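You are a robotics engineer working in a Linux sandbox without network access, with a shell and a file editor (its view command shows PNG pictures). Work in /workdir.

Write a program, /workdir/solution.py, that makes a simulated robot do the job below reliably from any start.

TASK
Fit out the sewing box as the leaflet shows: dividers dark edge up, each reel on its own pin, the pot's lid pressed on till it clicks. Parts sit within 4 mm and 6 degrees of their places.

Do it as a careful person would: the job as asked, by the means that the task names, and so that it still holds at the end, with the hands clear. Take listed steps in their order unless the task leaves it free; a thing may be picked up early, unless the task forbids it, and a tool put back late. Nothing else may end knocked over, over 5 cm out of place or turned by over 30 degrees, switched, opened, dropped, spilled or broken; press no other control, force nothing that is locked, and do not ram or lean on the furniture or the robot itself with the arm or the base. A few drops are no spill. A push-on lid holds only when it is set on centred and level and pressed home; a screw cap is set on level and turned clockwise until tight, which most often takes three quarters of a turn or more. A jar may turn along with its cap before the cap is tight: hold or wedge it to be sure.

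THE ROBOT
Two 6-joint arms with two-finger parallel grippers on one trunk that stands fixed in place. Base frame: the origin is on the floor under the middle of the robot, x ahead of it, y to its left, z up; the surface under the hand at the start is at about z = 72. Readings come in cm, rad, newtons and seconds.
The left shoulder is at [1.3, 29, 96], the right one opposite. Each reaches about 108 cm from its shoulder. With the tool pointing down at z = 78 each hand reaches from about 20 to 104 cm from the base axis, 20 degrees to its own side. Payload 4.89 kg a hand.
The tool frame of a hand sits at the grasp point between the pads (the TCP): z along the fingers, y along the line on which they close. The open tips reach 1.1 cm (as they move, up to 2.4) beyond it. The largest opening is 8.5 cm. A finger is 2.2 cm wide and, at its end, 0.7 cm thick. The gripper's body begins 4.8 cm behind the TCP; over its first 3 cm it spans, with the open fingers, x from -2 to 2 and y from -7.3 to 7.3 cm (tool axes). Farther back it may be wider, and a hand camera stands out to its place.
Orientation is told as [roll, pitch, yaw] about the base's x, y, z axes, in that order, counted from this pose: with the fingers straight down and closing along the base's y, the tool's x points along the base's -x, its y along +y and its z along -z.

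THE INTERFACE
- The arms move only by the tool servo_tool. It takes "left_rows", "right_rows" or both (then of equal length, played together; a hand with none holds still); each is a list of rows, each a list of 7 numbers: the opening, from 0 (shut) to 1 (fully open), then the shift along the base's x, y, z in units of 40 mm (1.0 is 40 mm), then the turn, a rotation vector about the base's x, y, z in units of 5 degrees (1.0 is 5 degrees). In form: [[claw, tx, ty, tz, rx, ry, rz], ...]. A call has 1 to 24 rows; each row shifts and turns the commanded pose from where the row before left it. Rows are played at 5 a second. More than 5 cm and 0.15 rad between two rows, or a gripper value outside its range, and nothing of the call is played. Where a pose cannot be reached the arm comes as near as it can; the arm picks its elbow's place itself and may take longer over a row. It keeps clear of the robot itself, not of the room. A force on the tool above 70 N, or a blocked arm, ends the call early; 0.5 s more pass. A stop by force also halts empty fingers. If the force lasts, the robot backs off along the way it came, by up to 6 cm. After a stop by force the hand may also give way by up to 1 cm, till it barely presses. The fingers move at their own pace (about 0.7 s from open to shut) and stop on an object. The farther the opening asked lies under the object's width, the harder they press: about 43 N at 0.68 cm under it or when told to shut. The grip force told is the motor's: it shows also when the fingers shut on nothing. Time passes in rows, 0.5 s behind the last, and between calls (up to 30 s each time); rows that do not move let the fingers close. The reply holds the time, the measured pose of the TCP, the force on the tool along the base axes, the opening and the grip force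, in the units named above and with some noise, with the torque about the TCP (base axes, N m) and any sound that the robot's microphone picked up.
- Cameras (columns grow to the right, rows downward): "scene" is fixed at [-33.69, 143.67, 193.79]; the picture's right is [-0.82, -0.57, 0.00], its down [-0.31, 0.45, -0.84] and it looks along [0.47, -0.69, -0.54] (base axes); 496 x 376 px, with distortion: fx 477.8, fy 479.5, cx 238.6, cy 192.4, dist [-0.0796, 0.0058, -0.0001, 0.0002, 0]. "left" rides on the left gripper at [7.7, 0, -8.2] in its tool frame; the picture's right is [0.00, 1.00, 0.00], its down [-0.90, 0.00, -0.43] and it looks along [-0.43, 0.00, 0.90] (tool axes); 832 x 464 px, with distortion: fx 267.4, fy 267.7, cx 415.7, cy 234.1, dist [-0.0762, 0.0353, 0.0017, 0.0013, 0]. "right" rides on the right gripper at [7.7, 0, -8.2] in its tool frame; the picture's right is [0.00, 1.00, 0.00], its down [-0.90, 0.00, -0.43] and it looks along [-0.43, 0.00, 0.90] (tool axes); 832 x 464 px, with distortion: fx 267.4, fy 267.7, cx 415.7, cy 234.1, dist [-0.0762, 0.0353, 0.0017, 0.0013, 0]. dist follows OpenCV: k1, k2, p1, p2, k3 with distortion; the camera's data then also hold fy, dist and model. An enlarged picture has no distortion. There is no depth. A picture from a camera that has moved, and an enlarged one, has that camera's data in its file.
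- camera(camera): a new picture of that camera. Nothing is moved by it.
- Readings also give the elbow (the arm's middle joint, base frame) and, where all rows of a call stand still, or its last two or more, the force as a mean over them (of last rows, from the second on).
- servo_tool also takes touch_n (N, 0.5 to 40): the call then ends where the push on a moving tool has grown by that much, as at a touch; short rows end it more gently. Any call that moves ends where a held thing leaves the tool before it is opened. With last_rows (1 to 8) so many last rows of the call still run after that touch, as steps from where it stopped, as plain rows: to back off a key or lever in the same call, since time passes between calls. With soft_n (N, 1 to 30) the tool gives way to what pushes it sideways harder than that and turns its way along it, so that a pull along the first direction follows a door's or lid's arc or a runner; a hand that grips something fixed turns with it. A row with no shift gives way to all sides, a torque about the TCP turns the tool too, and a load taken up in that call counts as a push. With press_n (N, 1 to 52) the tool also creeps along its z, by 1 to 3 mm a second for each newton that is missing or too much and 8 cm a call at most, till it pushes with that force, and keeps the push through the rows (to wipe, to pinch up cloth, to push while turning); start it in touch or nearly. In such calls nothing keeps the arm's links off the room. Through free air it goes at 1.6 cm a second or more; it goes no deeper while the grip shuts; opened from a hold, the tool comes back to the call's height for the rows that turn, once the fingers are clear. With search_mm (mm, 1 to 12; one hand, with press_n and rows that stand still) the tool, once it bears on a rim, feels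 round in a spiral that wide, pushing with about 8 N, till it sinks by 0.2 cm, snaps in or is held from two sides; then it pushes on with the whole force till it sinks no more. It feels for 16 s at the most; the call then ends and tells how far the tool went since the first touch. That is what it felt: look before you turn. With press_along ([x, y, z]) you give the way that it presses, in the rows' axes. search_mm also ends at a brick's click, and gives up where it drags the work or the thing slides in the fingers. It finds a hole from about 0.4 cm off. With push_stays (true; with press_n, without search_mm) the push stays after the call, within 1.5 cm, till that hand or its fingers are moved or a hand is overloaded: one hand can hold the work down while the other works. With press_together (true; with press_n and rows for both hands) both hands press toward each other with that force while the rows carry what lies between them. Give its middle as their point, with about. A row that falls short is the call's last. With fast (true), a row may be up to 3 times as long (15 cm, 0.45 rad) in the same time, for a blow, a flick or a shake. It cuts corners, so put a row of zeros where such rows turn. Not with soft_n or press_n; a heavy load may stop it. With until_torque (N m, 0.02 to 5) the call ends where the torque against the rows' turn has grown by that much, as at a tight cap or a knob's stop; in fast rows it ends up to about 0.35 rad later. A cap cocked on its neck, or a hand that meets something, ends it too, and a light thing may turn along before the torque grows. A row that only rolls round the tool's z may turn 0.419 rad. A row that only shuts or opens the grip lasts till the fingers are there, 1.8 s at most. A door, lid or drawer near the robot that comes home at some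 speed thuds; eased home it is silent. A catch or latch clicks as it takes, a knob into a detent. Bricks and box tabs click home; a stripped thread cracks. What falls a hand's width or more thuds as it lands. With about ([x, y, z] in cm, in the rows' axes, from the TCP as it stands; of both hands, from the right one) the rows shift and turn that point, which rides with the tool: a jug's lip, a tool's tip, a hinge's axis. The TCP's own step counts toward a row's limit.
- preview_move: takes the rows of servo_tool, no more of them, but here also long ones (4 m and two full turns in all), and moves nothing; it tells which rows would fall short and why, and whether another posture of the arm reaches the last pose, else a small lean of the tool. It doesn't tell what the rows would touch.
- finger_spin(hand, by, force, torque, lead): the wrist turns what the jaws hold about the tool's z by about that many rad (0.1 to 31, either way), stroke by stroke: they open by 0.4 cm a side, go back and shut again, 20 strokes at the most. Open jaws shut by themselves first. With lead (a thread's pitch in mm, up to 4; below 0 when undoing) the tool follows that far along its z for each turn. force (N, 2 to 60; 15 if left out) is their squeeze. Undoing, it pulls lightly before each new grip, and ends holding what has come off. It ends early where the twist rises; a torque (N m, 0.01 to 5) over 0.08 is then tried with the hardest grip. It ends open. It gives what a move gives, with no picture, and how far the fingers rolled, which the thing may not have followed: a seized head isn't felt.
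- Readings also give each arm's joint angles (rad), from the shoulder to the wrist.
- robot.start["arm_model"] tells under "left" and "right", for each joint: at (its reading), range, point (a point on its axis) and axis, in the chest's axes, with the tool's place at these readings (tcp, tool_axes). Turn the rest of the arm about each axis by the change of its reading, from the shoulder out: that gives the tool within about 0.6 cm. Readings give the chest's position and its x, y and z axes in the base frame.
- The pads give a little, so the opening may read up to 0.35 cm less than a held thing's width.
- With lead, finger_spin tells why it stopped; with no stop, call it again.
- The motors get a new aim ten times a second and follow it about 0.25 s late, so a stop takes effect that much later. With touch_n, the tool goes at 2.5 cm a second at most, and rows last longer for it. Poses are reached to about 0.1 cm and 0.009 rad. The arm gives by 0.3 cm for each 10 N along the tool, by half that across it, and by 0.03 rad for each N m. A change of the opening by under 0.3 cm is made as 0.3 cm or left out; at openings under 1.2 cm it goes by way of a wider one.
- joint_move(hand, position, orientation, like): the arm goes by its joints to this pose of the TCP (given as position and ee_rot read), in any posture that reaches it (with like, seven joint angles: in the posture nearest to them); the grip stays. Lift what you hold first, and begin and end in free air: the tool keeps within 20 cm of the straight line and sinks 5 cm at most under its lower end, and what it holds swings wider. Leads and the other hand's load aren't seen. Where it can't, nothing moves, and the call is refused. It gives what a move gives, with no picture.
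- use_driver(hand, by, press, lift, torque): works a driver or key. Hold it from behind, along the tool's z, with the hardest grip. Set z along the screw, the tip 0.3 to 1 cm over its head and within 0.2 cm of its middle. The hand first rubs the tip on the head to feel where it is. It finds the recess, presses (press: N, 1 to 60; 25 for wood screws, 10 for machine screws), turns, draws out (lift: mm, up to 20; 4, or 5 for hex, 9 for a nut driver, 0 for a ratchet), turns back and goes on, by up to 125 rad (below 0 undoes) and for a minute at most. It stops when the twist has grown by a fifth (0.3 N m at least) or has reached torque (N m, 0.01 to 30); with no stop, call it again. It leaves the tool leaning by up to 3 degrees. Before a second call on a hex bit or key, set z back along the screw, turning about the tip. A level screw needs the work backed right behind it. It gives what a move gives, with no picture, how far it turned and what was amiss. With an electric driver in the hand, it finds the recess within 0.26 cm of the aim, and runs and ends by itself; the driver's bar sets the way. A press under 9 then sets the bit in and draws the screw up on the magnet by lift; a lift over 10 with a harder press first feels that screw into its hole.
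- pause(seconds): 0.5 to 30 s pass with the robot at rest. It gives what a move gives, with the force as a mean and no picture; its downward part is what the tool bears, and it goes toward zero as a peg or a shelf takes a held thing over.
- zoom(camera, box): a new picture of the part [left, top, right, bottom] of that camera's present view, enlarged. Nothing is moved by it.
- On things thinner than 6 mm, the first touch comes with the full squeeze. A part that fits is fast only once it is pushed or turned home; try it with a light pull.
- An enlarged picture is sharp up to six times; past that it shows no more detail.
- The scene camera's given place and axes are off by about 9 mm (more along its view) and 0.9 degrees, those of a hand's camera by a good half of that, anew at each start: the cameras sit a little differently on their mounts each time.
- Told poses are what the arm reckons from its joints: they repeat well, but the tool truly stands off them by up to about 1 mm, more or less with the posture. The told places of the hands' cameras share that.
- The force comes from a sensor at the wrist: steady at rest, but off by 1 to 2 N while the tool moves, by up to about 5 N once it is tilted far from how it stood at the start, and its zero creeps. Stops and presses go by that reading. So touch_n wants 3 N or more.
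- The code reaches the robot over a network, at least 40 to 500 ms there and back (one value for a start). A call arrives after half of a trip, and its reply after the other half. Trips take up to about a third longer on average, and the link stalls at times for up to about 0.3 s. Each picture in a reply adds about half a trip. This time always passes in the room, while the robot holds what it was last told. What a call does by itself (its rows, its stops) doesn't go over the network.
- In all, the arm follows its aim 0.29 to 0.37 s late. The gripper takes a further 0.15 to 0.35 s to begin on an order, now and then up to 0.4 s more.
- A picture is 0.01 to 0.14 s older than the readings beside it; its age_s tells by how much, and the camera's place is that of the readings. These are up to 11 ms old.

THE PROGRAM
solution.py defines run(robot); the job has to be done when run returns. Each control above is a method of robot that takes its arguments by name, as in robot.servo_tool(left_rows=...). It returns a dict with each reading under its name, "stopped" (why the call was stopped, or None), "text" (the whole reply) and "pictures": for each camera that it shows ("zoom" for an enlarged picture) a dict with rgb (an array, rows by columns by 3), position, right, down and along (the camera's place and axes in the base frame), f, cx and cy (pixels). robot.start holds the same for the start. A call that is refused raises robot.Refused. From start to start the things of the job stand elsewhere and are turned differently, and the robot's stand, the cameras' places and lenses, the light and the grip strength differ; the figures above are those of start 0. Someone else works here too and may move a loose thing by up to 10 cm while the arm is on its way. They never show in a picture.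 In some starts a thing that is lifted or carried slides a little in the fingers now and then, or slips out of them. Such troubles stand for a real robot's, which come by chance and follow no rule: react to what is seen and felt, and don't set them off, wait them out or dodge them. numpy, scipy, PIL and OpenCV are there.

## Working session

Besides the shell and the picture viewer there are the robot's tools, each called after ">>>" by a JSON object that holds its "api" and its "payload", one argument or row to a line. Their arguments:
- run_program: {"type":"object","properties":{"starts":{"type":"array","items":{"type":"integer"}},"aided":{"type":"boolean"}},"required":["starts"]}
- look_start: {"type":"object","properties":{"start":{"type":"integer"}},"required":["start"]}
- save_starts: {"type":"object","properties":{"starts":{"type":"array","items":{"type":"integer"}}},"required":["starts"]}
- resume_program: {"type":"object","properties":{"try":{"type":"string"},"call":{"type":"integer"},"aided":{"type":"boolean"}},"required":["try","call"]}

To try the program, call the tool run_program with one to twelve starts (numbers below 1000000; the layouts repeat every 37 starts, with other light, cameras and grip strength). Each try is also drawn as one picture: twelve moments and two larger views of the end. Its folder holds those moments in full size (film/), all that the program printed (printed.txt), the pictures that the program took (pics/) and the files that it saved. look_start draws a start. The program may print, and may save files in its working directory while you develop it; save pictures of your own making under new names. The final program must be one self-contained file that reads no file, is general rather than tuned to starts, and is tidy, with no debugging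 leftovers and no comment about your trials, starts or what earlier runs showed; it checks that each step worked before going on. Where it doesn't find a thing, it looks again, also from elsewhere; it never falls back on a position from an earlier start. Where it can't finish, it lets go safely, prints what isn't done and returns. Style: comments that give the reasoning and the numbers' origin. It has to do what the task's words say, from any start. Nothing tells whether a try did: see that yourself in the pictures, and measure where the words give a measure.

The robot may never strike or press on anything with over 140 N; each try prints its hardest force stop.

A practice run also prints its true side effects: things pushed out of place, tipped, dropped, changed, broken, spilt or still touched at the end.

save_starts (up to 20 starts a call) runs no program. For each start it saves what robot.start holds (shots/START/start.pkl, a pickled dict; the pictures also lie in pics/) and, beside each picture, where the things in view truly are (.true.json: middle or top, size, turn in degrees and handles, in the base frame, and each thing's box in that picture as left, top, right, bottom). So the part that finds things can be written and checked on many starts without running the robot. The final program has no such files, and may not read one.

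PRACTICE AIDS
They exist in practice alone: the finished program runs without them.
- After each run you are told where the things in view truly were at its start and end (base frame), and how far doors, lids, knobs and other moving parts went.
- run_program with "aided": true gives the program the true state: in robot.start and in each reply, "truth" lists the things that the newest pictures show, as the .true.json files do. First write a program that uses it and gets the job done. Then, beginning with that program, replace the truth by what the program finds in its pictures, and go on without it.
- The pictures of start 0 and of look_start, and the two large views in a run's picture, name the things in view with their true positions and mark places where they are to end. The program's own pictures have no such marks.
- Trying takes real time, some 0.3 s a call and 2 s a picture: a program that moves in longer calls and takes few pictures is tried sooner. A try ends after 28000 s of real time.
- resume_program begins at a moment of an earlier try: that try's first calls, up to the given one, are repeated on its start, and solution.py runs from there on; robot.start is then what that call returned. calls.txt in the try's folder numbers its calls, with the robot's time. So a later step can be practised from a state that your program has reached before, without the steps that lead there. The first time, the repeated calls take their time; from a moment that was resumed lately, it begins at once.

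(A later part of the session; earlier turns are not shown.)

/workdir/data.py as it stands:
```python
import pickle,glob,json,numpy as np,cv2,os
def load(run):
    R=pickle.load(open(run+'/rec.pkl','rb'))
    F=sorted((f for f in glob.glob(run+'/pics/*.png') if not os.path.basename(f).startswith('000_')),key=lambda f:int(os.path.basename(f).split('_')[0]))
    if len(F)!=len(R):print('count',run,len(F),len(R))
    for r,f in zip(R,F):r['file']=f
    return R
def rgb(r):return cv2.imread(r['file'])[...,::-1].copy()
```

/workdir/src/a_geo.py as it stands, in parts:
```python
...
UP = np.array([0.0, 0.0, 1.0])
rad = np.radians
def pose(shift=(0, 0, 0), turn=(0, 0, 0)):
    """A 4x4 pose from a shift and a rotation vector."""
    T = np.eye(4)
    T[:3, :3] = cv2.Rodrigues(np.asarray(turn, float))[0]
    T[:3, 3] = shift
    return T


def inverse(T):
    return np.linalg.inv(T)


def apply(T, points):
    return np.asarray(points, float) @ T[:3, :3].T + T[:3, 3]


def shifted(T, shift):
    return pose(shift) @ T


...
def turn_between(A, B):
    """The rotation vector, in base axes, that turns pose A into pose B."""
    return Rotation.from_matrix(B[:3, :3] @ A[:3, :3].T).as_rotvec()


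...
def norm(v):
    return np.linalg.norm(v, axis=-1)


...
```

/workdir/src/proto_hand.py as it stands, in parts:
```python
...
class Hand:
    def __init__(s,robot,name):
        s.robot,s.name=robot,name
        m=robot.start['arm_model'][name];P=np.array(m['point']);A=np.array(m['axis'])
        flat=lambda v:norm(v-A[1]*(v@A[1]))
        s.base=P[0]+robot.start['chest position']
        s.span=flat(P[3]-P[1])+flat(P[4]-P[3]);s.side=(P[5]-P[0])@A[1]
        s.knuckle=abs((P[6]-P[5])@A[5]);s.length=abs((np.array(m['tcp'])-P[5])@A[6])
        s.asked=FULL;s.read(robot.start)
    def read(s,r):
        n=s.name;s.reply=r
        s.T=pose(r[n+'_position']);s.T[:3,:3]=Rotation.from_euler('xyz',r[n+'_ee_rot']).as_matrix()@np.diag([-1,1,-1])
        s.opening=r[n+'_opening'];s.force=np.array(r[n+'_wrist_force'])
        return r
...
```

View /workdir/pics/a.png

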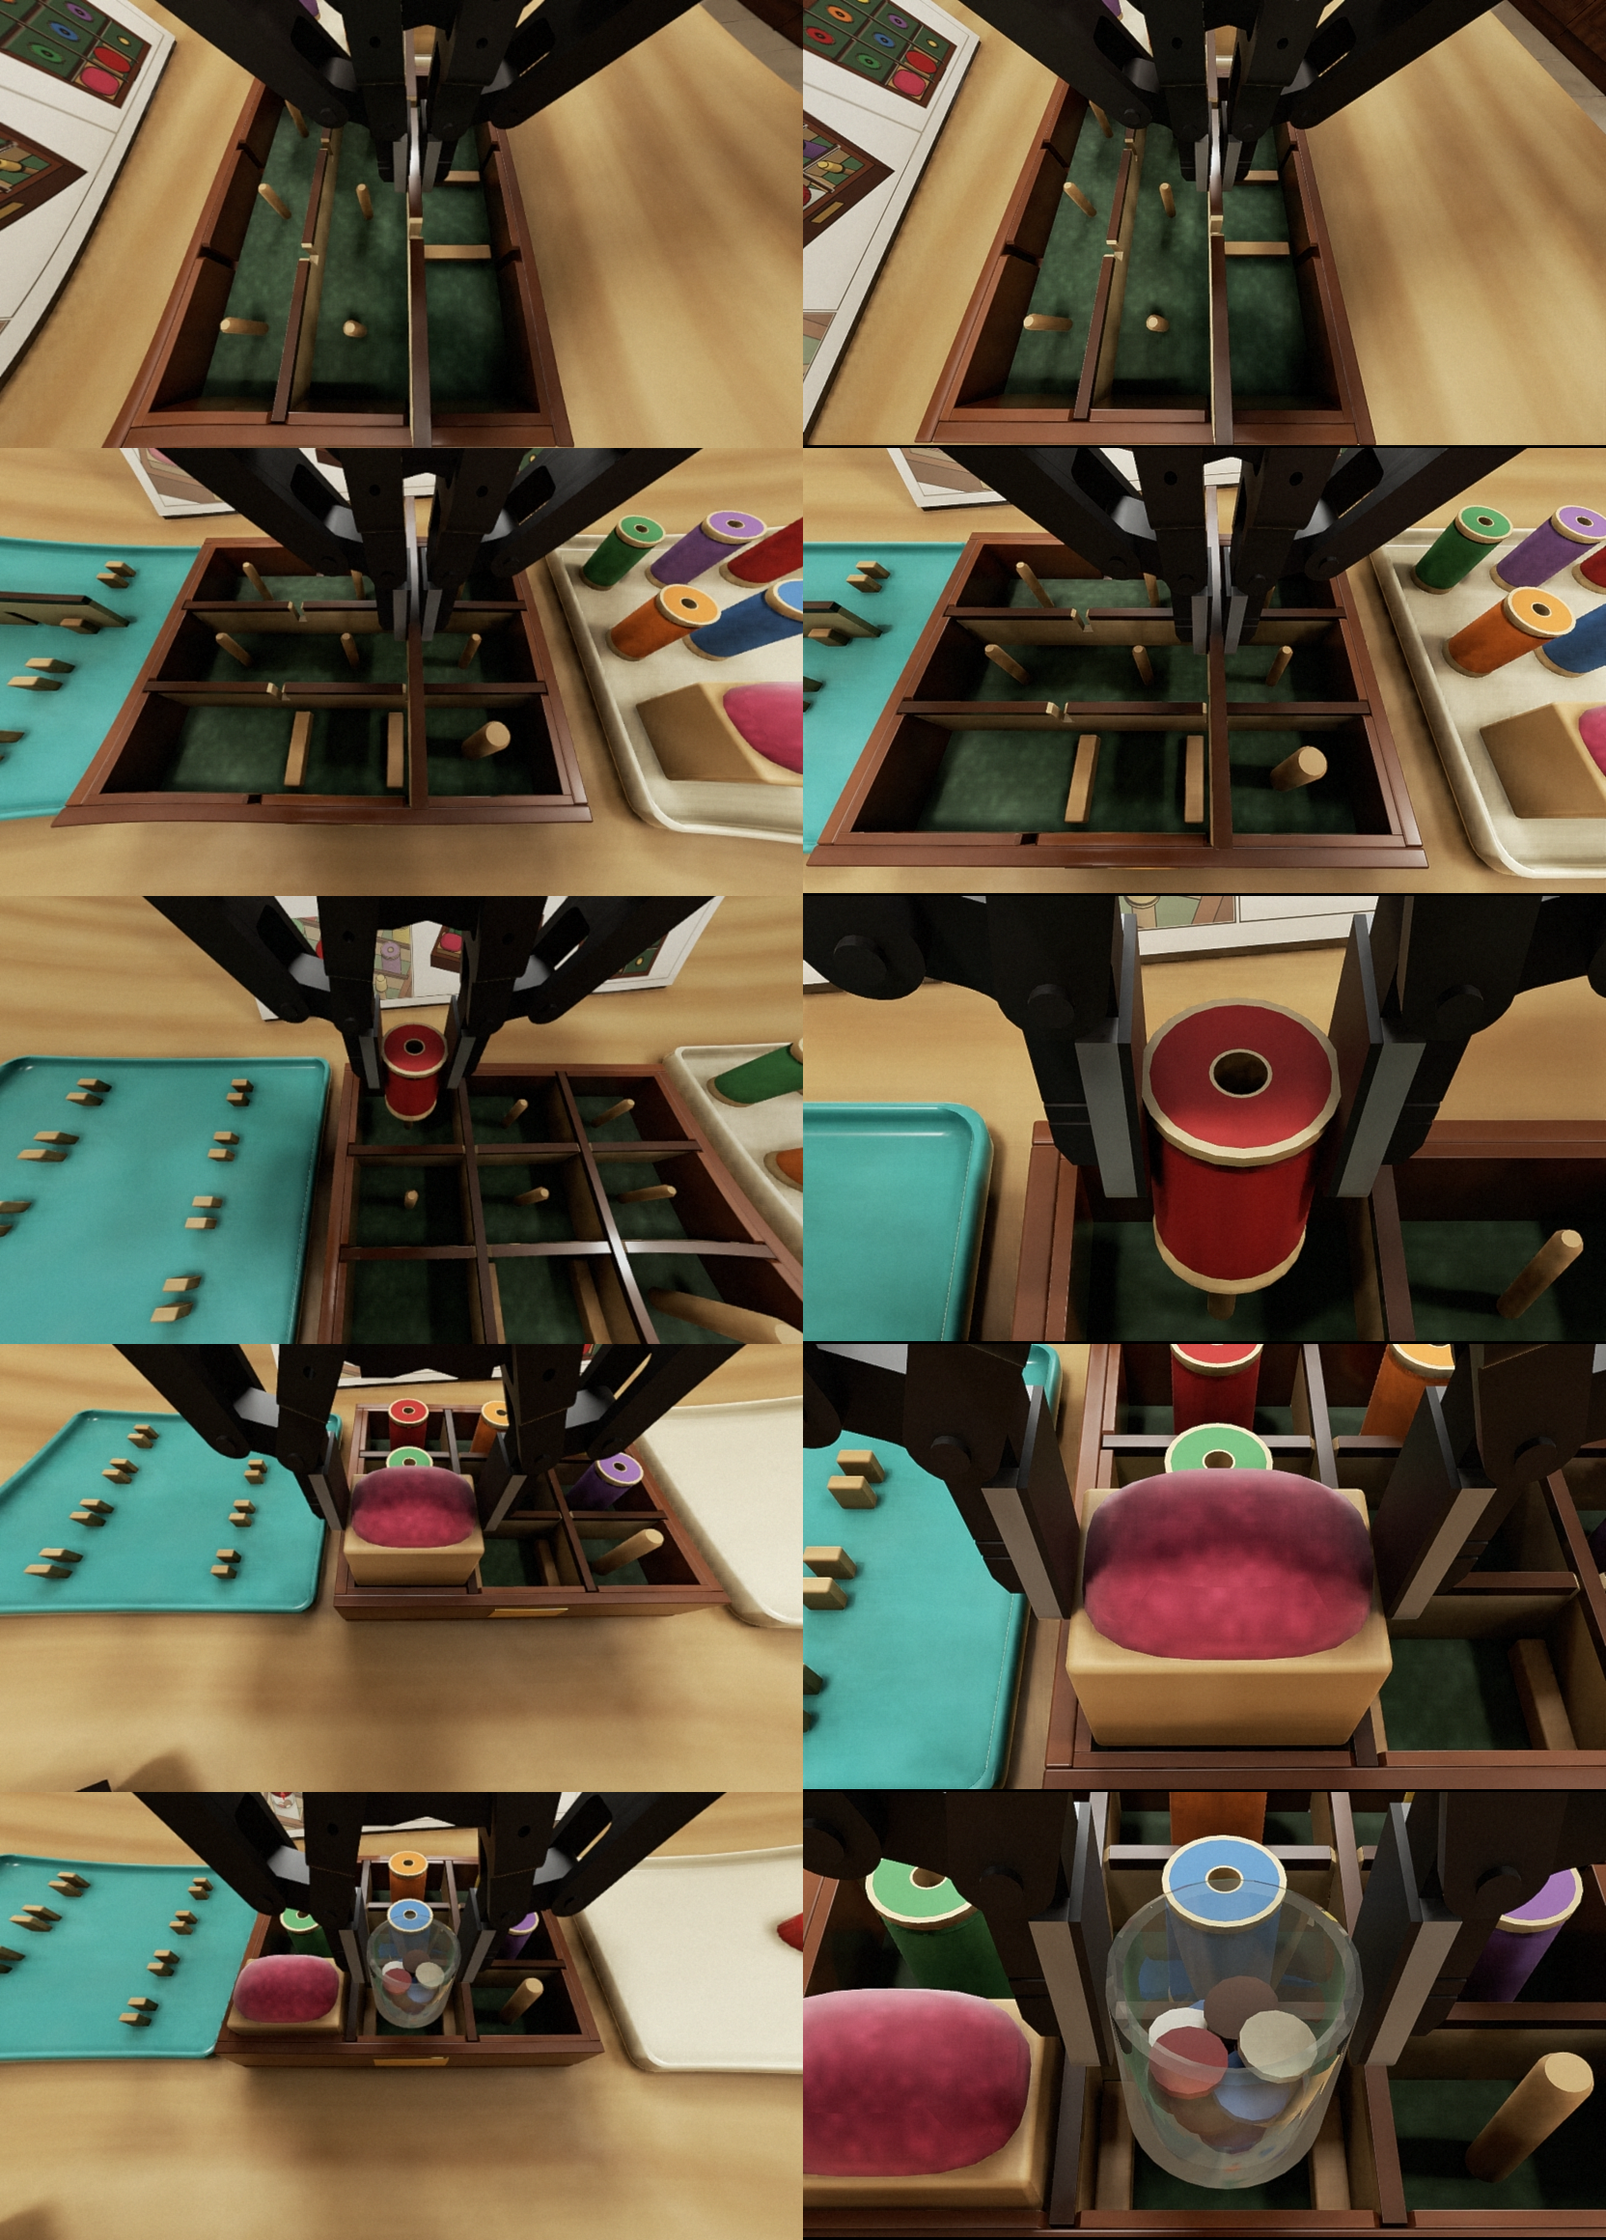

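```bash
cd /workdir; cat > src/b_shapes.py <<'E'


# --------------------------------------------------------------------------- shapes

class Solid:
    """A convex piece of a thing: its bounding planes and samples along its edges.

    A row of `edges` is: point (3), tangent (3), the normals of the two faces that meet
    there (3 + 3; zero on the flank of a round piece), the rounding radius, a weight and
    whether the edge shows as a crease too, and not only in outline.
    """

    def __init__(self, planes, edges, corners, clear=False):
        self.planes = np.array(planes, float)
        self.edges = np.array(edges, float).reshape(-1, 15)
        self.corners = np.array(corners, float)
        self.clear = clear

    def depth(self, points):
        """How far points lie inside; negative outside."""
        return (self.planes[:, 3] - points @ self.planes[:, :3].T).min(axis=-1)

    def hides(self, eye, points):
        """Whether the sight line to each point passes through (a 0.3 mm graze does not count)."""
        room = self.planes[:, 3] - 0.03 - self.planes[:, :3] @ eye
        rate = (points - eye) @ self.planes[:, :3].T + 1e-12
        t = room / rate
        return np.where(rate < 0, t, 0).max(axis=1, initial=0) < np.where(rate > 0, t, 1).min(axis=1, initial=1)


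def along(low, high, step=0.35):
    """Evenly spread samples that keep off the two ends."""
    n = max(2, int(round(abs(high - low) / step)))
    return low + (np.arange(n) + 0.5) / n * (high - low)


def block(xs, ys, zs, weight=1.0, bevel=0.0, creases=False, step=0.35):
    limits = np.sort([xs, ys, zs], axis=1).astype(float)
    axes = np.eye(3)
    faces = [(k, sign * axes[k], limits[k, end]) for k in range(3) for end, sign in enumerate((-1, 1))]
    edges = []
    for (i, n1, a), (j, n2, b) in itertools.combinations(faces, 2):
        if i != j and weight:
            k = 3 - i - j
            corner = a * axes[i] + b * axes[j] - bevel * (n1 + n2)
            edges += [[*(corner + s * axes[k]), *np.cross(n1, n2), *n1, *n2, bevel, weight, creases]
                      for s in along(*limits[k], step)]
    return Solid([[*n, n[k] * a] for k, n, a in faces], edges, list(itertools.product(*limits)))


def round_piece(radii, zs, at=(0, 0), weight=1.0, rims=(1, 1), creases=False, clear=False):
    """A cylinder, or with two radii a cone's stump, along z. `rims` weighs its two circles."""
    radii = np.broadcast_to(radii, 2).astype(float)
    ends = np.array([[*at, z] for z in zs], float)
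    slope = (radii[0] - radii[1]) / (zs[1] - zs[0])
    spokes = [np.array([np.cos(a), np.sin(a), 0]) for a in along(0, 2 * np.pi, min(0.6, 0.3 / radii.max()))]
    sides = [(s + slope * UP) / np.hypot(1, slope) for s in spokes]
    inscribed = np.cos(np.pi / len(spokes))
    planes = [[*n, n @ (ends[0] + radii[0] * inscribed * s)] for s, n in zip(spokes, sides)]
    planes += [[0, 0, -1, -zs[0]], [0, 0, 1, zs[1]]]
    edges = [[*(end + r * s), *np.cross(UP, s), *n, *cap, 0, w, creases]
             for end, r, cap, w in zip(ends, radii, (-UP, UP), rims) if w for s, n in zip(spokes, sides)]
    edges += [[*at, z, *(way * UP), *np.zeros(6), np.interp(z, zs, radii), weight, 0]
              for z in along(*zs) for way in (-1, 1) if weight]
    return Solid(planes, edges, [end + r * s for end, r in zip(ends, radii) for s in spokes], clear)


class Shape:
    """A rigid thing made of solids, with its origin in the middle of its foot."""

    def __init__(self, *solids):
        self.solids = solids
        self.corners = np.vstack([s.corners for s in solids])
        self.middle = (self.corners.min(axis=0) + self.corners.max(axis=0)) / 2
        self.radius = norm(self.corners - self.middle).max()
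        self.edges = np.vstack([s.edges for s in solids])
        # Where a face runs on flush into the next solid, no edge is seen.
        n1, n2 = self.edges[:, 6:9], self.edges[:, 9:12]
        sharp = self.edges[:, :3] + self.edges[:, 12:13] * (n1 + n2)
        self.flush = [(self.depth(sharp + 0.1 * b - 0.03 * a) > 0) & (self.depth(sharp + 0.1 * b + 0.03 * a) < 0)
                      for a, b in ((n1, n2), (n2, n1))]

    def depth(self, points):
        return np.max([s.depth(points) for s in self.solids], axis=0)

    def hides(self, T, eye, points):
        back = inverse(T)
        eye, points = apply(back, eye), apply(back, points)
        rays = (points - eye) / norm(points - eye)[:, None]
        near = np.flatnonzero(norm(np.cross(rays, self.middle - eye)) < self.radius)
        hidden = np.zeros(len(points), bool)
        for solid in self.solids:
            if len(near) and not solid.clear:
                hidden[near] |= solid.hides(eye, points[near])
        return hidden

    def outline(self, T, eye):
        """Points, tangents, weights and numbers of the edge samples that face the eye."""
        e = self.edges
        ray = apply(inverse(T), eye) - e[:, :3]
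        n1, n2, radius = e[:, 6:9], e[:, 9:12], e[:, 12]
        front1, front2 = (ray * n1).sum(axis=1) > 0, (ray * n2).sum(axis=1) > 0
        flank = ~n1.any(axis=1)
        seen = flank | (front1 != front2) | (front1 & (e[:, 14] > 0))
        seen &= ~(front1 & self.flush[0] | front2 & self.flush[1])
        side = np.cross(ray, e[:, 3:6])
        reach = np.sqrt(np.maximum(norm(side) ** 2 - radius ** 2, 1e-9))
        seen &= reach > 0.15 * norm(ray)  # an edge seen end-on has no direction
        side *= np.where((side * (n1 + n2)).sum(axis=1) < 0, -1, 1)[:, None]
        points = e[:, :3] + side * (radius / reach)[:, None]
        return apply(T, points[seen]), e[seen, 3:6] @ T[:3, :3].T, e[seen, 13], np.flatnonzero(seen)
E
sed -i '1i import itertools\n' src/a_geo.py
cat > src/c_models.py <<'E'


FLOOR, RIM, PIN_TOP, PEG_TOP = 1.0, 3.8, 4.4, 5.4
PITCH_X, PITCH_Y = 7.0, 5.4


def box_shape():
    solids = [block((-11.2, 11.2), (-8.8, 8.8), (0, FLOOR), weight=0)]
    for s in (-1, 1):
        solids += [block((-11.3, 11.3), (s * 8.25, s * 8.85), (0.6, RIM), 0.5, 0.08, step=0.5),
                   block((s * 10.65, s * 11.3), (-8.25, 8.25), (0.6, RIM), 0.5, 0.08, step=0.5),
                   block((s * 2.3, s * 3.1), (-7.4, -3.4), (FLOOR, 1.7), 0.5, 0.05, step=0.5)]
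        solids += [block(xs, (s * 7.85, s * 8.25), (FLOOR, RIM), 0.5, 0.04, step=0.5)
                   for xs in ((-10.65, -3.82), (-3.18, 3.18), (3.82, 10.65))]
        solids += [block((s * 10.25, s * 10.65), ys, (FLOOR, RIM), 0.5, 0.04, step=0.5)
                   for ys in ((-7.85, -3.02), (-2.38, 2.38), (3.02, 7.85))]
    pins = [((x * PITCH_X, y * PITCH_Y), 0.3, 0.19, PIN_TOP) for x in (-1, 0, 1) for y in (0, 1)]
    for at, radius, tip, top in pins + [((PITCH_X, -PITCH_Y), 0.55, 0.44, PEG_TOP)]:
        solids += [round_piece(radius, (FLOOR, top - 0.25), at, rims=(0, 0)),
                   round_piece((radius, tip), (top - 0.25, top), at, weight=0, rims=(0, 1))]
    return Shape(*solids)


BOX = box_shape()


def tip_reach(opening):
    return np.interp(opening, [0, 1.7, 2.9, 4.25, 5.1, 6.45, 8.52], [2.42, 2.44, 2.38, 2.23, 2.08, 1.8, 1.09])


def gripper_shape(opening, margin=0.0):
    """Pads, their holders, the linkage and the body, in the tool frame."""
    y, tip, m = opening / 2, tip_reach(opening), margin
    solids = [block((-3.2, 3.2), (-7.3, 7.3), (-7, -5.5), weight=0)]
    for s in (-1, 1):
        solids += [block((-1.1 - m, 1.1 + m), (s * (y - m / 3), s * (y + 0.7 + m)), (tip - 3.8, tip + m), weight=0),
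                   block((-0.8 - m, 0.8 + m), (s * y, s * (y + 1.4 + m)), (tip - 3.8, tip - 0.2 + m), weight=0),
                   block((-1.4 - m, 1.4 + m), (s * (y - m / 3), s * (y + 2.1 + m)), (-6, tip - 3.3 + m), weight=0)]
        solids += [block((-2 - m, 2 + m), (s * min(y, 1.2 + k), s * (min(y + out, 7.3) + m)), (-6, tip - back + m), weight=0)
                   for k, out, back in ((4, 3.8, 4.0), (3, 5.0, 5.0), (1.5, 7.3, 6.0))]
    return Shape(*solids)
E
cat > src/d_view.py <<'E'


# --------------------------------------------------------------------------- pictures

def told_camera(picture):
    T = np.eye(4)
    T[:3] = np.array([picture[k] for k in ("right", "down", "along", "position")]).T
    return T


class View:
    """One enlarged (so undistorted) picture, with the camera's corrected pose."""

    def __init__(self, picture, correction, tool, opening):
        self.image = cv2.GaussianBlur(picture["rgb"].astype(np.float32), (0, 0), 0.9)
        self.size = np.array(self.image.shape[1::-1])
        self.focal, self.centre = picture["f"], np.array([picture["cx"], picture["cy"]])
        self.told = told_camera(picture)
        self.camera = self.told @ correction
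        self.tool = tool
        self.gripper = gripper_shape(opening, margin=0.15)

    @property
    def eye(self):
        return self.camera[:3, 3]

    def local(self, points):
        return (points - self.eye) @ self.camera[:3, :3]

    def project(self, points):
        q = self.local(points)
        return self.focal * q[..., :2] / np.maximum(q[..., 2:], 0.1) + self.centre

    def shows(self, points, things=()):
        """Whether points are in the picture and hidden neither by the gripper nor by `things`."""
        pixels = self.project(points)
        seen = ((pixels > 4) & (pixels < self.size - 5)).all(axis=1)
        for shape, T in [(self.gripper, self.tool), *things]:
            seen[seen] = ~shape.hides(T, self.eye, points[seen])
        return seen

    def sample(self, pixels, image=None):
        image = self.image if image is None else image
        return cv2.remap(image, pixels.astype(np.float32), None, cv2.INTER_LINEAR, borderMode=cv2.BORDER_REPLICATE)

    def edges_of(self, shape, T, others):
        """The edge samples in sight: points, directions in the picture, weights."""
        points, tangents, weights, index = shape.outline(T, self.eye)
        seen = self.shows(points, [(shape, T), *others])
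        points = points[seen]
        ways = self.project(points + 0.01 * tangents[seen]) - self.project(points)
        return points, ways / norm(ways)[:, None], weights[seen], index[seen]

    def match(self, shape, T, others, reach):
        """Finds the picture's edge within `reach` cm of each sample.

        Returns the samples, the normals of the planes through the eye and the edges found,
        the samples' distances from these planes (cm; infinite without an edge) and weights.
        """
        points, ways, weights, index = self.edges_of(shape, T, others)
        if not len(points):
            return points, points, weights, weights, index
        pixels, across = self.project(points), ways[:, ::-1] * [1, -1]
        span = np.maximum(reach * self.focal / self.local(points)[:, 2], 2.0)
        n = int(min(span.max(), 60)) + 3
        lines = pixels[:, None] + np.arange(-n, n + 1)[:, None] * across[:, None]
        colours = sum(self.sample(lines + k * ways[:, None]) for k in (-2, 0, 2)) / 3
        slope = norm(colours[:, 2:] - colours[:, :-2])
        left, mid, right = slope[:, :-2], slope[:, 1:-1], slope[:, 2:]
        contrast = mid / (colours[:, 2:-2].mean(axis=2) + 60)
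        offsets = np.arange(2 - n, n - 1) / span[:, None]
        peaks = (mid >= left) & (mid > right) & (abs(offsets) <= 1) & (contrast > 0.035)
        merit = peaks * np.sqrt(np.minimum(contrast, 0.5)) * np.exp(-1.5 * offsets ** 2)
        best = np.arange(len(points)), merit.argmax(axis=1)
        fraction = (left[best] - right[best]) / np.minimum(2 * (left[best] + right[best]) - 4 * mid[best], -1e-6)
        found = pixels + (best[1] + 2 - n + np.clip(fraction, -1, 1))[:, None] * across
        normals = np.c_[across, ((self.centre - found) * across).sum(axis=1) / self.focal] @ self.camera[:3, :3].T
        normals /= norm(normals)[:, None]
        misses = np.where(merit[best] > 0, ((points - self.eye) * normals).sum(axis=1), np.inf)
        return points, normals, misses, weights, index


def fit(views, shape, start, slack, others=(), reaches=(0.3, 0.2, 0.12, 0.08, 0.08), mount_slack=None):
    """Moves a shape till its edges lie on those in the pictures (robust Gauss-Newton).

    `slack` is how far it may plausibly be from `start`: shifts and turns in its own axes.
    With `mount_slack` the camera's seat on the hand is fitted too, and the views are updated.
    Returns the pose and the share of the expected edges that were found in place.
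    """
    spread = np.r_[slack, np.full(6, 1e-6) if mount_slack is None else mount_slack]
    cameras = [view.camera for view in views]
    pivot = pose(shape.middle)
    state, T, share = np.zeros(12), start, 0.0
    for reach in reaches:
        rows = []
        for view in views:
            points, normals, misses, weights, _ = view.match(shape, T, others, reach)
            own, cam = normals @ T[:3, :3], normals @ view.camera[:3, :3]
            # An edge is located to half a pixel, and the shapes are true to 0.15 mm.
            noise = np.hypot(0.015, 0.5 * view.local(points)[:, 2] / view.focal)
            rows.append(np.c_[own, np.cross(apply(inverse(T @ pivot), points), own),
                              -cam, -np.cross(view.local(points), cam), misses, weights, noise])
        rows = np.vstack(rows)
        expected = rows[:, 13].sum()
        rows = rows[np.isfinite(rows[:, 12])]
        if len(rows) < 8:
            return T, 0.0
        J, misses, weights, noise = rows[:, :12], rows[:, 12], rows[:, 13], rows[:, 14]
        step = np.zeros(12)
        for scale in (reach, reach / 2, reach / 4, reach / 4):
            w = weights / (4 * noise ** 2) / (1 + ((misses + J @ step) / np.maximum(scale, 1.5 * noise)) ** 2) ** 2
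            step = -np.linalg.solve(J.T @ (J * w[:, None]) + np.diag(spread ** -2.0),
                                    J.T @ (w * misses) + state / spread ** 2)
        share = weights[abs(misses + J @ step) < 2 * noise].sum() / expected
        state += step
        T = start @ pivot @ pose(state[:3], state[3:6]) @ inverse(pivot)
        for view, camera in zip(views, cameras):
            view.camera = camera @ pose(state[6:9], state[9:])
    return T, share


def slide(view, shape, starts, shifts, others=()):
    """Tries each start pose at each of the shifts; returns the pose with most edge under its outline."""
    best, best_score = starts[0], 0.0
    blur = max(0.8, 0.07 * view.focal / max(view.local(apply(best, shape.middle))[2], 5))
    soft = cv2.GaussianBlur(view.image, (0, 0), blur)
    scale = np.hypot(blur, 1.2) / (soft.mean(axis=2, keepdims=True) + 60)
    slopes = [np.gradient(soft, axis=k) * scale.astype(np.float32) for k in (1, 0)]
    for T in starts:
        points, ways, weights, _ = view.edges_of(shape, T, others)
        if len(points) < 12:
            continue
        some = slice(None, None, 1 + len(points) // 300 * 2)
        points, ways, weights = points[some], ways[some].astype(np.float32), weights[some]
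        pixels = view.project(points + shifts[:, None])
        across = norm(view.sample(pixels, slopes[0]) * ways[:, 1:] - view.sample(pixels, slopes[1]) * ways[:, :1])
        scores = (across / (across + 0.08)) @ weights / (weights.sum() + 5)
        if scores.max() > best_score:
            best, best_score = shifted(T, shifts[scores.argmax()]), scores.max()
    return best, best_score


def grid(reach, step, axes=np.eye(3)[:2]):
    """Shifts along the given axes, up to `reach` either way."""
    ranges = [np.arange(-int(r / step), int(r / step) + 1) * step for r in np.broadcast_to(reach, len(axes))]
    return np.stack(np.meshgrid(*ranges), axis=-1).reshape(-1, len(axes)) @ np.asarray(axes)
E
cat > dev.py <<'E'
import glob
for f in sorted(glob.glob('/workdir/src/[a-k]_*.py')):exec(compile(open(f).read(),f,'exec'))
from data import *
import time,sys
np.set_printoptions(precision=3,suppress=True,linewidth=170)
def mkview(r,corr=np.eye(4)):
    p=dict(r['pic']);p['rgb']=rgb(r)
    if 'dist' in p:
        K=np.array([[p['f'],0,p['cx']],[0,p['fy'],p['cy']],[0,0,1]]);K2=K.copy();K2[1,1]=p['f']
        p['rgb']=cv2.undistort(p['rgb'],K,np.array(p['dist']),None,K2)
    v=View(p,corr,r['T'],r['opening']);v.raw=p['rgb'];v.rec=r;return v
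def tp(t):return pose([*t['centre'][:2],t['foot_top_z'][0]],UP*rad(t['yaw']))
def truth(r,name):return [tp(t) for t in r['truth'] if t['name']==name]
def draw(v,things,others=(),k=1,crop=None):
    im=cv2.resize(v.raw,None,fx=k,fy=k,interpolation=cv2.INTER_CUBIC);allp=[]
    for i,(sh,T) in enumerate(things):
        P,n,m,w=v.match(sh,T,list(others)+[t for j,t in enumerate(things) if j!=i],.08)[:4]
        for p,e in zip(v.project(P),m):
            q=((p+.5)*k-.5);allp.append(q)
            cv2.circle(im,tuple(int(x) for x in np.round(q*8)),8,(0,255,0) if abs(e)<.04 else (255,0,255),-1,cv2.LINE_AA,3)
    if crop and allp:
        a=np.array(allp);c=(a.min(0)+a.max(0))/2;s=crop/(np.ptp(a,axis=0).max()*1.3+10)
        im=cv2.warpAffine(im,np.array([[s,0,crop/2-s*c[0]],[0,s,crop/2-s*c[1]]]),(crop,crop))
    return im[::-1,::-1].copy()
def save(ims,cols=2,name='a'):
    h=max(i.shape[0] for i in ims);w=max(i.shape[1] for i in ims)
    W=np.zeros((h*((len(ims)+cols-1)//cols),w*cols,3),np.uint8)
    for k,i in enumerate(ims):W[h*(k//cols):h*(k//cols)+i.shape[0],w*(k%cols):w*(k%cols)+i.shape[1]]=i
    cv2.imwrite(f'/workdir/pics/{name}.png',W[...,::-1])
E
cat > t.py <<'E'
from dev import *
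CAL={}
for s in (1,2,4,8,24,36):
    R=load(f'runs/007_start{s}')
    for h in('left','right'):
        V=[mkview(r) for r in R if r['hand']==h and r['tag']=='calz']
        if not V:continue
        t=time.time();B0=truth(V[0].rec,'sewing box')[0];S=[]
        for v in V:
            T,sc=slide(v,BOX,[B0@pose((0,0,z),UP*rad(a)) for a in(-1,0,1) for z in(-.6,0,.6)],grid(1.5,.15))
            T,sh=fit([v],BOX,T,[1,1,1,.03,.03,.03],reaches=(.4,.3,.2,.12,.08,.08));S.append((T,sh))
        pts=np.array([[x,y,3] for x in(-8,8) for y in(-6,6)])
        def res(x):return np.concatenate([(apply(v.told@pose(x[:3],x[3:6])@inverse(v.told)@T,pts)-apply(B0@pose(x[6:9],UP*x[9]),pts)).ravel() for v,(T,_) in zip(V,S)]+[x[:3]*.1,x[3:6]*5])
        o=least_squares(res,np.zeros(10),loss='soft_l1',f_scale=.05);x=o.x
        for v in V:v.camera=v.told@pose(x[:3],x[3:6])
        T,sh=fit(V,BOX,B0@pose(x[6:9],UP*x[9]),[1,1,1,1e-4,1e-4,.03],mount_slack=[1,1,1,.02,.02,.02],reaches=(.2,.12,.08,.08))
        C=inverse(V[0].told)@V[0].camera;CAL[s,h]=(C,T)
        print(s,h,len(V),np.round([q for _,q in S],2),o.fun.std().round(3),'mount',(inverse(V[0].tool)@V[0].camera)[:3,3],turn_between(np.eye(4),C),'box',T[:3,3]-B0[:3,3],np.degrees(turn_between(B0,T)[2]).round(2),round(sh,2),round(time.time()-t))
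        if s==2:save([draw(V[0],[(BOX,T)],k=2),draw(V[2],[(BOX,T)],k=2)],1)
pickle.dump(CAL,open('cal.pkl','wb'))
E
python3 t.py
```

```text
1 left 8 [0.76 0.85 0.88 0.8  0.85 0.82 0.76 0.85] 0.033 mount [ 7.389 -0.337 -8.838] [ 0.001 -0.005  0.002] box [-0.018  0.026 -0.058] -0.25 0.79 2
1 right 9 [0.82 0.86 0.88 0.81 0.76 0.86 0.86 0.8  0.85] 0.029 mount [ 7.94   0.14  -8.136] [-0.002  0.002  0.   ] box [-0.051  0.037 -0.002] -0.33 0.83 2
2 left 8 [0.78 0.88 0.84 0.8  0.77 0.85 0.87 0.78] 0.032 mount [ 7.578  0.674 -8.346] [-0.    -0.008  0.002] box [0.005 0.049 0.019] -0.37 0.82 2
4 right 9 [0.48 0.87 0.89 0.82 0.48 0.87 0.86 0.48 0.86] 0.37 mount [ 6.793 -0.009 -7.101] [-0.001 -0.004  0.003] box [ 0.02  -0.08   0.076] 0.15 0.84 2
8 left 7 [0.87 0.84 0.79 0.86 0.84 0.79 0.83] 0.039 mount [ 8.569  0.051 -9.173] [ 0.011  0.006 -0.003] box [ 0.097  0.001 -0.001] -0.3 0.83 2
8 right 7 [0.86 0.88 0.8  0.86 0.82 0.8  0.84] 0.038 mount [ 7.289 -0.176 -8.14 ] [-0.001 -0.01   0.006] box [ 0.062 -0.054  0.085] -0.49 0.81 2
24 left 5 [0.84 0.71 0.85 0.85 0.84] 0.112 mount [ 8.142 -0.093 -9.419] [-0.002  0.     0.004] box [-0.008  0.037  0.142] -0.12 0.83 1
24 right 8 [0.77 0.86 0.88 0.79 0.86 0.84 0.79 0.86] 0.029 mount [ 7.551  0.237 -7.766] [ 0.003  0.003 -0.002] box [-0.012  0.051 -0.147] -0.41 0.81 2
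36 left 8 [0.78 0.87 0.84 0.81 0.76 0.85 0.82 0.78] 0.04 mount [ 7.5   -0.222 -8.121] [-0.003 -0.003 -0.002] box [ 0.088 -0.001 -0.001] 0.11 0.82 2
```

View /workdir/pics/a.png

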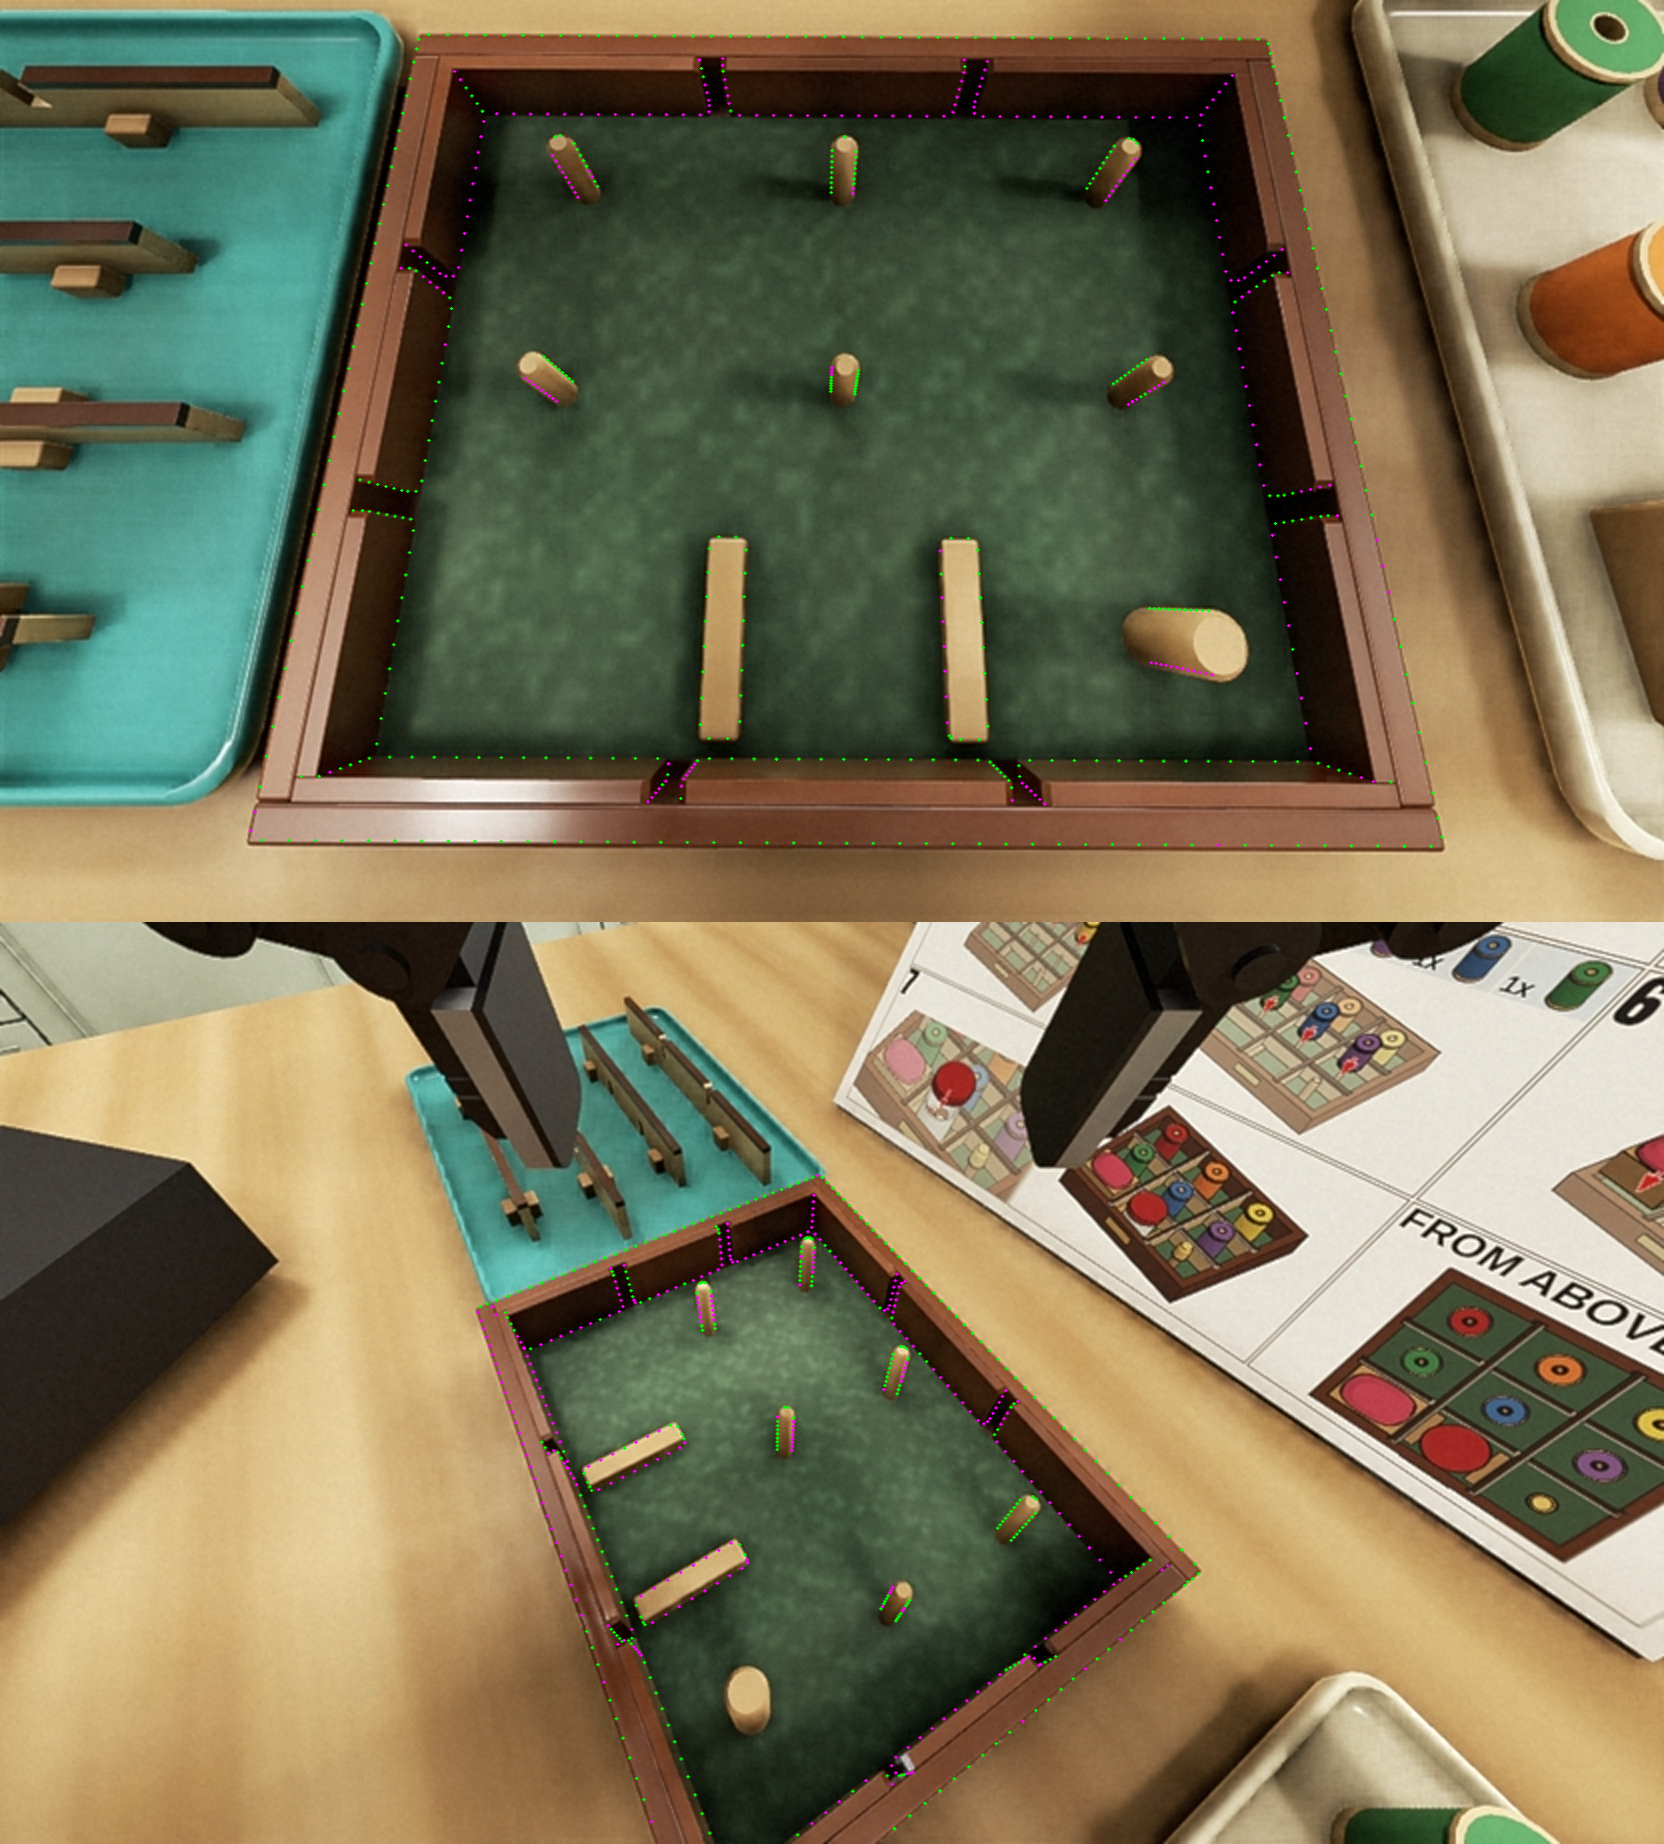

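```bash
cd /workdir; python3 - <<'E'
import re
s=open('src/b_shapes.py').read()
s=s.replace("rims=(1, 1), creases=False, clear=False):","rims=(1, 1), bevel=0.0, creases=False, clear=False):")
s=s.replace("[[*(end + r * s), *np.cross(UP, s), *n, *cap, 0, w, creases]","[[*(end + r * s - bevel * (n + cap)), *np.cross(UP, s), *n, *cap, bevel, w, creases]")
open('src/b_shapes.py','w').write(s)
s=open('src/c_models.py').read()
a=s.index("    pins = [");b=s.index("    return Shape(*solids)")
s=s[:a]+"""    solids += [round_piece(0.3, (FLOOR, PIN_TOP), (x * PITCH_X, y * PITCH_Y), rims=(0, 1), bevel=0.2)
               for x in (-1, 0, 1) for y in (0, 1)]
    solids += [round_piece(0.6, (FLOOR, PEG_TOP), (PITCH_X, -PITCH_Y), rims=(0, 1), bevel=0.2)]
"""+s[b:]
open('src/c_models.py','w').write(s)
E
cat >> dev.py <<'E'
class Dims:
    def __init__(s,sh):
        s.sh=sh;s.rows={};s.sid=np.concatenate([[i]*len(q.edges) for i,q in enumerate(sh.solids)]).astype(int);s.cnt=np.zeros((len(sh.edges),2))
    def add(s,v,T,others=(),reach=.12):
        P,N,M,W,I=v.match(s.sh,T,others,reach);N=N@T[:3,:3];P=apply(inverse(T),P)
        for p,n,m,i in zip(P,N,M,I):
            s.cnt[i]+=[1,abs(m)<.05]
            if not np.isfinite(m):continue
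            e=s.sh.edges[i];so=s.sh.solids[s.sid[i]];r=np.zeros(6)
            if len(so.planes)==6:
                for q in(e[6:9],e[9:12]):
                    k=abs(q).argmax();r[2*k+(q[k]>0)]=n[k]
            else:
                c=so.corners.mean(0);rd=(p-c)*[1,1,0];rd/=norm(rd);z0,z1=so.corners[:,2].min(),so.corners[:,2].max();t=np.clip((p[2]-z0)/(z1-z0),0,1)
                r[:2]=n[:2];r[2]=(1-t)*(n@rd);r[3]=t*(n@rd)
                if e[11]:r[4+(e[11]>0)]=n[2]
            s.rows.setdefault(s.sid[i],[]).append([*r,m])
    def show(s):
        for i,r in sorted(s.rows.items()):
            r=np.array(r);x=least_squares(lambda x:np.r_[r[:,:6]@x+r[:,6],x*.7],np.zeros(6),loss='cauchy',f_scale=.03).x
            so=s.sh.solids[i];c=so.corners;k=s.cnt[s.sid==i].sum(0)
            if len(so.planes)==6:base=np.c_[c.min(0),c.max(0)].ravel()
            else:m=c.mean(0);base=np.r_[m[:2],norm((c[0]-m)[:2]),norm((c[-1]-m)[:2]),c[0,2],c[-1,2]]
            print(i,'B' if len(so.planes)==6 else 'R',(base+x).round(2),len(r),round(k[1]/k[0],2))
E
cat > t.py <<'E'
from dev import *
CAL=pickle.load(open('cal.pkl','rb'));D=Dims(BOX)
for (s,h),(C,B) in CAL.items():
    R=load(f'runs/007_start{s}');out=[]
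    for r in R:
        if r['hand']==h and r['tag'] in('calz','cal'):
            v=mkview(r,C);T,sh=fit([v],BOX,B,[1,1,1,.03,.03,.03],reaches=(.2,.12,.08,.08))
            if r['tag']=='calz':D.add(v,T)
            out.append(np.r_[10*(apply(T,(0,0,3))-apply(B,(0,0,3))),1000*turn_between(B,T)])
    if s in(1,4):print(s,h);print(np.array(out).reshape(-1,12).round(1))
D.show()
E
python3 t.py
```

```text
1 left
[[-0.3 -0.2  0.3 -2.8  0.5 -1.8 -0.2  0.1  0.2 -0.2 -3.6 -0.7]
 [-0.  -0.4 -0.4  3.5  5.8  0.4 -0.  -0.2 -0.1  3.8  3.8  0.6]
 [ 0.1 -0.9 -0.2  5.7  1.3  1.1  0.1 -0.7 -0.1  6.7 -0.9  0.6]
 [ 0.3 -0.6 -0.3  1.5  4.  -1.9 -0.2 -0.2 -0.3  5.7  1.3 -1.8]
 [-0.6 -0.4 -0.2 -0.1  5.4 -1.9  0.1 -0.1  0.4  3.9  6.7  0.8]
 [-0.8 -0.   0.5  8.2  5.2  2.6 -0.4  0.  -0.1 -0.6 -0.2  0.4]
 [-0.2  0.2  0.4  3.   1.2  1.  -0.   0.1  0.  -2.7  3.6 -0.8]
 [-0.3  0.   0.6  5.2  9.7 -0.5 -0.2  0.1  0.6  2.9  8.1 -0.1]]
1 right
[[-0.3 -0.  -0.6 -0.1 -6.2 -0.  -0.1  0.1 -0.   0.3 -9.   0. ]
 [-0.4 -0.5 -0.   5.1  5.4  0.7 -0.2 -0.2  0.2  4.6  4.5  0.4]
 [-0.2 -0.5 -0.2  4.7 -1.2  0.  -0.1 -0.3 -0.2  5.5 -1.6 -0.8]
 [ 0.  -0.4 -0.3  4.4 -1.4 -2.  -0.3 -0.3 -0.1  6.8 -2.7 -1.4]
 [-0.1 -0.1 -0.5 -7.7  3.3  0.7 -0.   0.2  0.3 -7.2 -1.2  1.1]
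 [-0.6 -0.4  0.  -0.1  8.1 -1.5 -0.1 -0.   0.6  3.6  6.   1. ]
 [-0.4  0.7 -0.1 -0.6  1.  -1.1 -0.2  0.6 -0.2 -2.7  0.2 -1.6]
 [-0.4  0.2  0.1  3.3  3.4  1.8 -0.3  0.3 -0.5 -5.9  1.2  0.7]
 [-0.6  0.2  0.9  2.8  9.6 -0.8 -0.3 -0.1  0.6  2.8  6.3 -0.1]]
4 right
[[-0.5  0.1 -0.5 -2.5 -4.5 -0.7 -0.2  0.2 -0.  -4.8 -7.6 -0.1]
 [-0.2  0.1  0.3  4.7  2.5 -0.3 -0.1  0.2  0.5  3.3 -0.6 -0.1]
 [-0.3 -0.1 -0.7 -1.4 -3.8 -0.2 -0.2  0.  -0.5 -1.3 -4.2 -0.6]
 [-0.  -0.4 -0.9 -2.1 -2.8 -0.9 -0.1 -0.1 -0.6 -2.5 -4.9 -0.7]
 [-0.4 -0.1 -0.3  7.8  3.3  0.4 -0.2 -0.1 -0.5 -1.4 -3.5  0.2]
 [-0.3  0.2  0.2  5.2  3.1 -0.4 -0.   0.1  0.6  5.3  2.8 -0.2]
 [ 0.   0.8 -0.1 -0.9 -4.1 -0.1  0.   0.4 -0.7 -4.9 -0.6 -0.5]
 [-0.1  0.2 -1.2 -2.8 -0.2 -0.7 -0.1  0.1 -0.7 -4.3 -1.4 -0.4]
 [-0.2  0.4  0.6  5.4  1.3  0.4 -0.1  0.4  0.7  2.9  2.2  0.4]]
1 B [-11.34  11.34  -8.87  -8.25   0.74   3.77] 3315 0.62
2 B [-11.28 -10.61  -8.25   8.25   0.6    3.85] 2098 0.88
3 B [-3.09 -2.3  -7.4  -3.45  1.5   1.86] 1342 0.59
4 B [-10.65  -3.81  -8.29  -7.85   0.96   3.8 ] 1166 0.79
5 B [-3.21  3.19 -8.25 -7.82  1.1   3.72] 1636 0.75
6 B [ 3.81  9.98 -8.31 -7.83  1.02  3.78] 1166 0.72
7 B [-10.39 -10.24  -7.87  -3.     0.95   3.57] 1150 0.61
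8 B [-10.67 -10.24  -2.4    2.43   0.93   3.59] 1607 0.57
9 B [-10.67 -10.27   3.05   7.86   0.88   3.8 ] 1358 0.55
10 B [-11.32  11.31   8.24   8.87   0.6    3.81] 3331 0.91
11 B [10.69 11.31 -8.16  8.25  0.6   3.8 ] 2014 0.86
12 B [ 2.28  3.08 -7.39 -3.45  1.49  1.85] 1341 0.63
13 B [-10.6   -3.81   7.8    8.01   1.01   3.53] 1347 0.63
14 B [-3.23  3.21  7.79  7.88  1.03  3.64] 1931 0.53
15 B [ 3.78 10.69  7.79  7.97  1.04  3.54] 1320 0.63
16 B [10.23 10.46 -7.86 -2.98  0.95  3.57] 1148 0.53
17 B [10.21 10.63 -2.41  2.41  0.98  3.67] 1622 0.51
18 B [10.24 10.64  3.04  7.83  0.95  3.8 ] 1315 0.55
19 R [-7.02 -0.01  0.33  0.32  1.    4.27] 1424 0.8
20 R [-7.01  5.4   0.33  0.32  1.    4.29] 1520 0.88
21 R [-0.01  0.    0.33  0.31  1.    4.23] 1502 0.84
22 R [-0.    5.41  0.33  0.32  1.    4.28] 1543 0.88
23 R [ 7.01 -0.01  0.31  0.31  1.    4.29] 1384 0.84
24 R [6.99 5.39 0.33 0.32 1.   4.31] 1518 0.89
25 R [ 7.01 -5.41  0.61  0.61  1.    5.32] 1842 0.95
```

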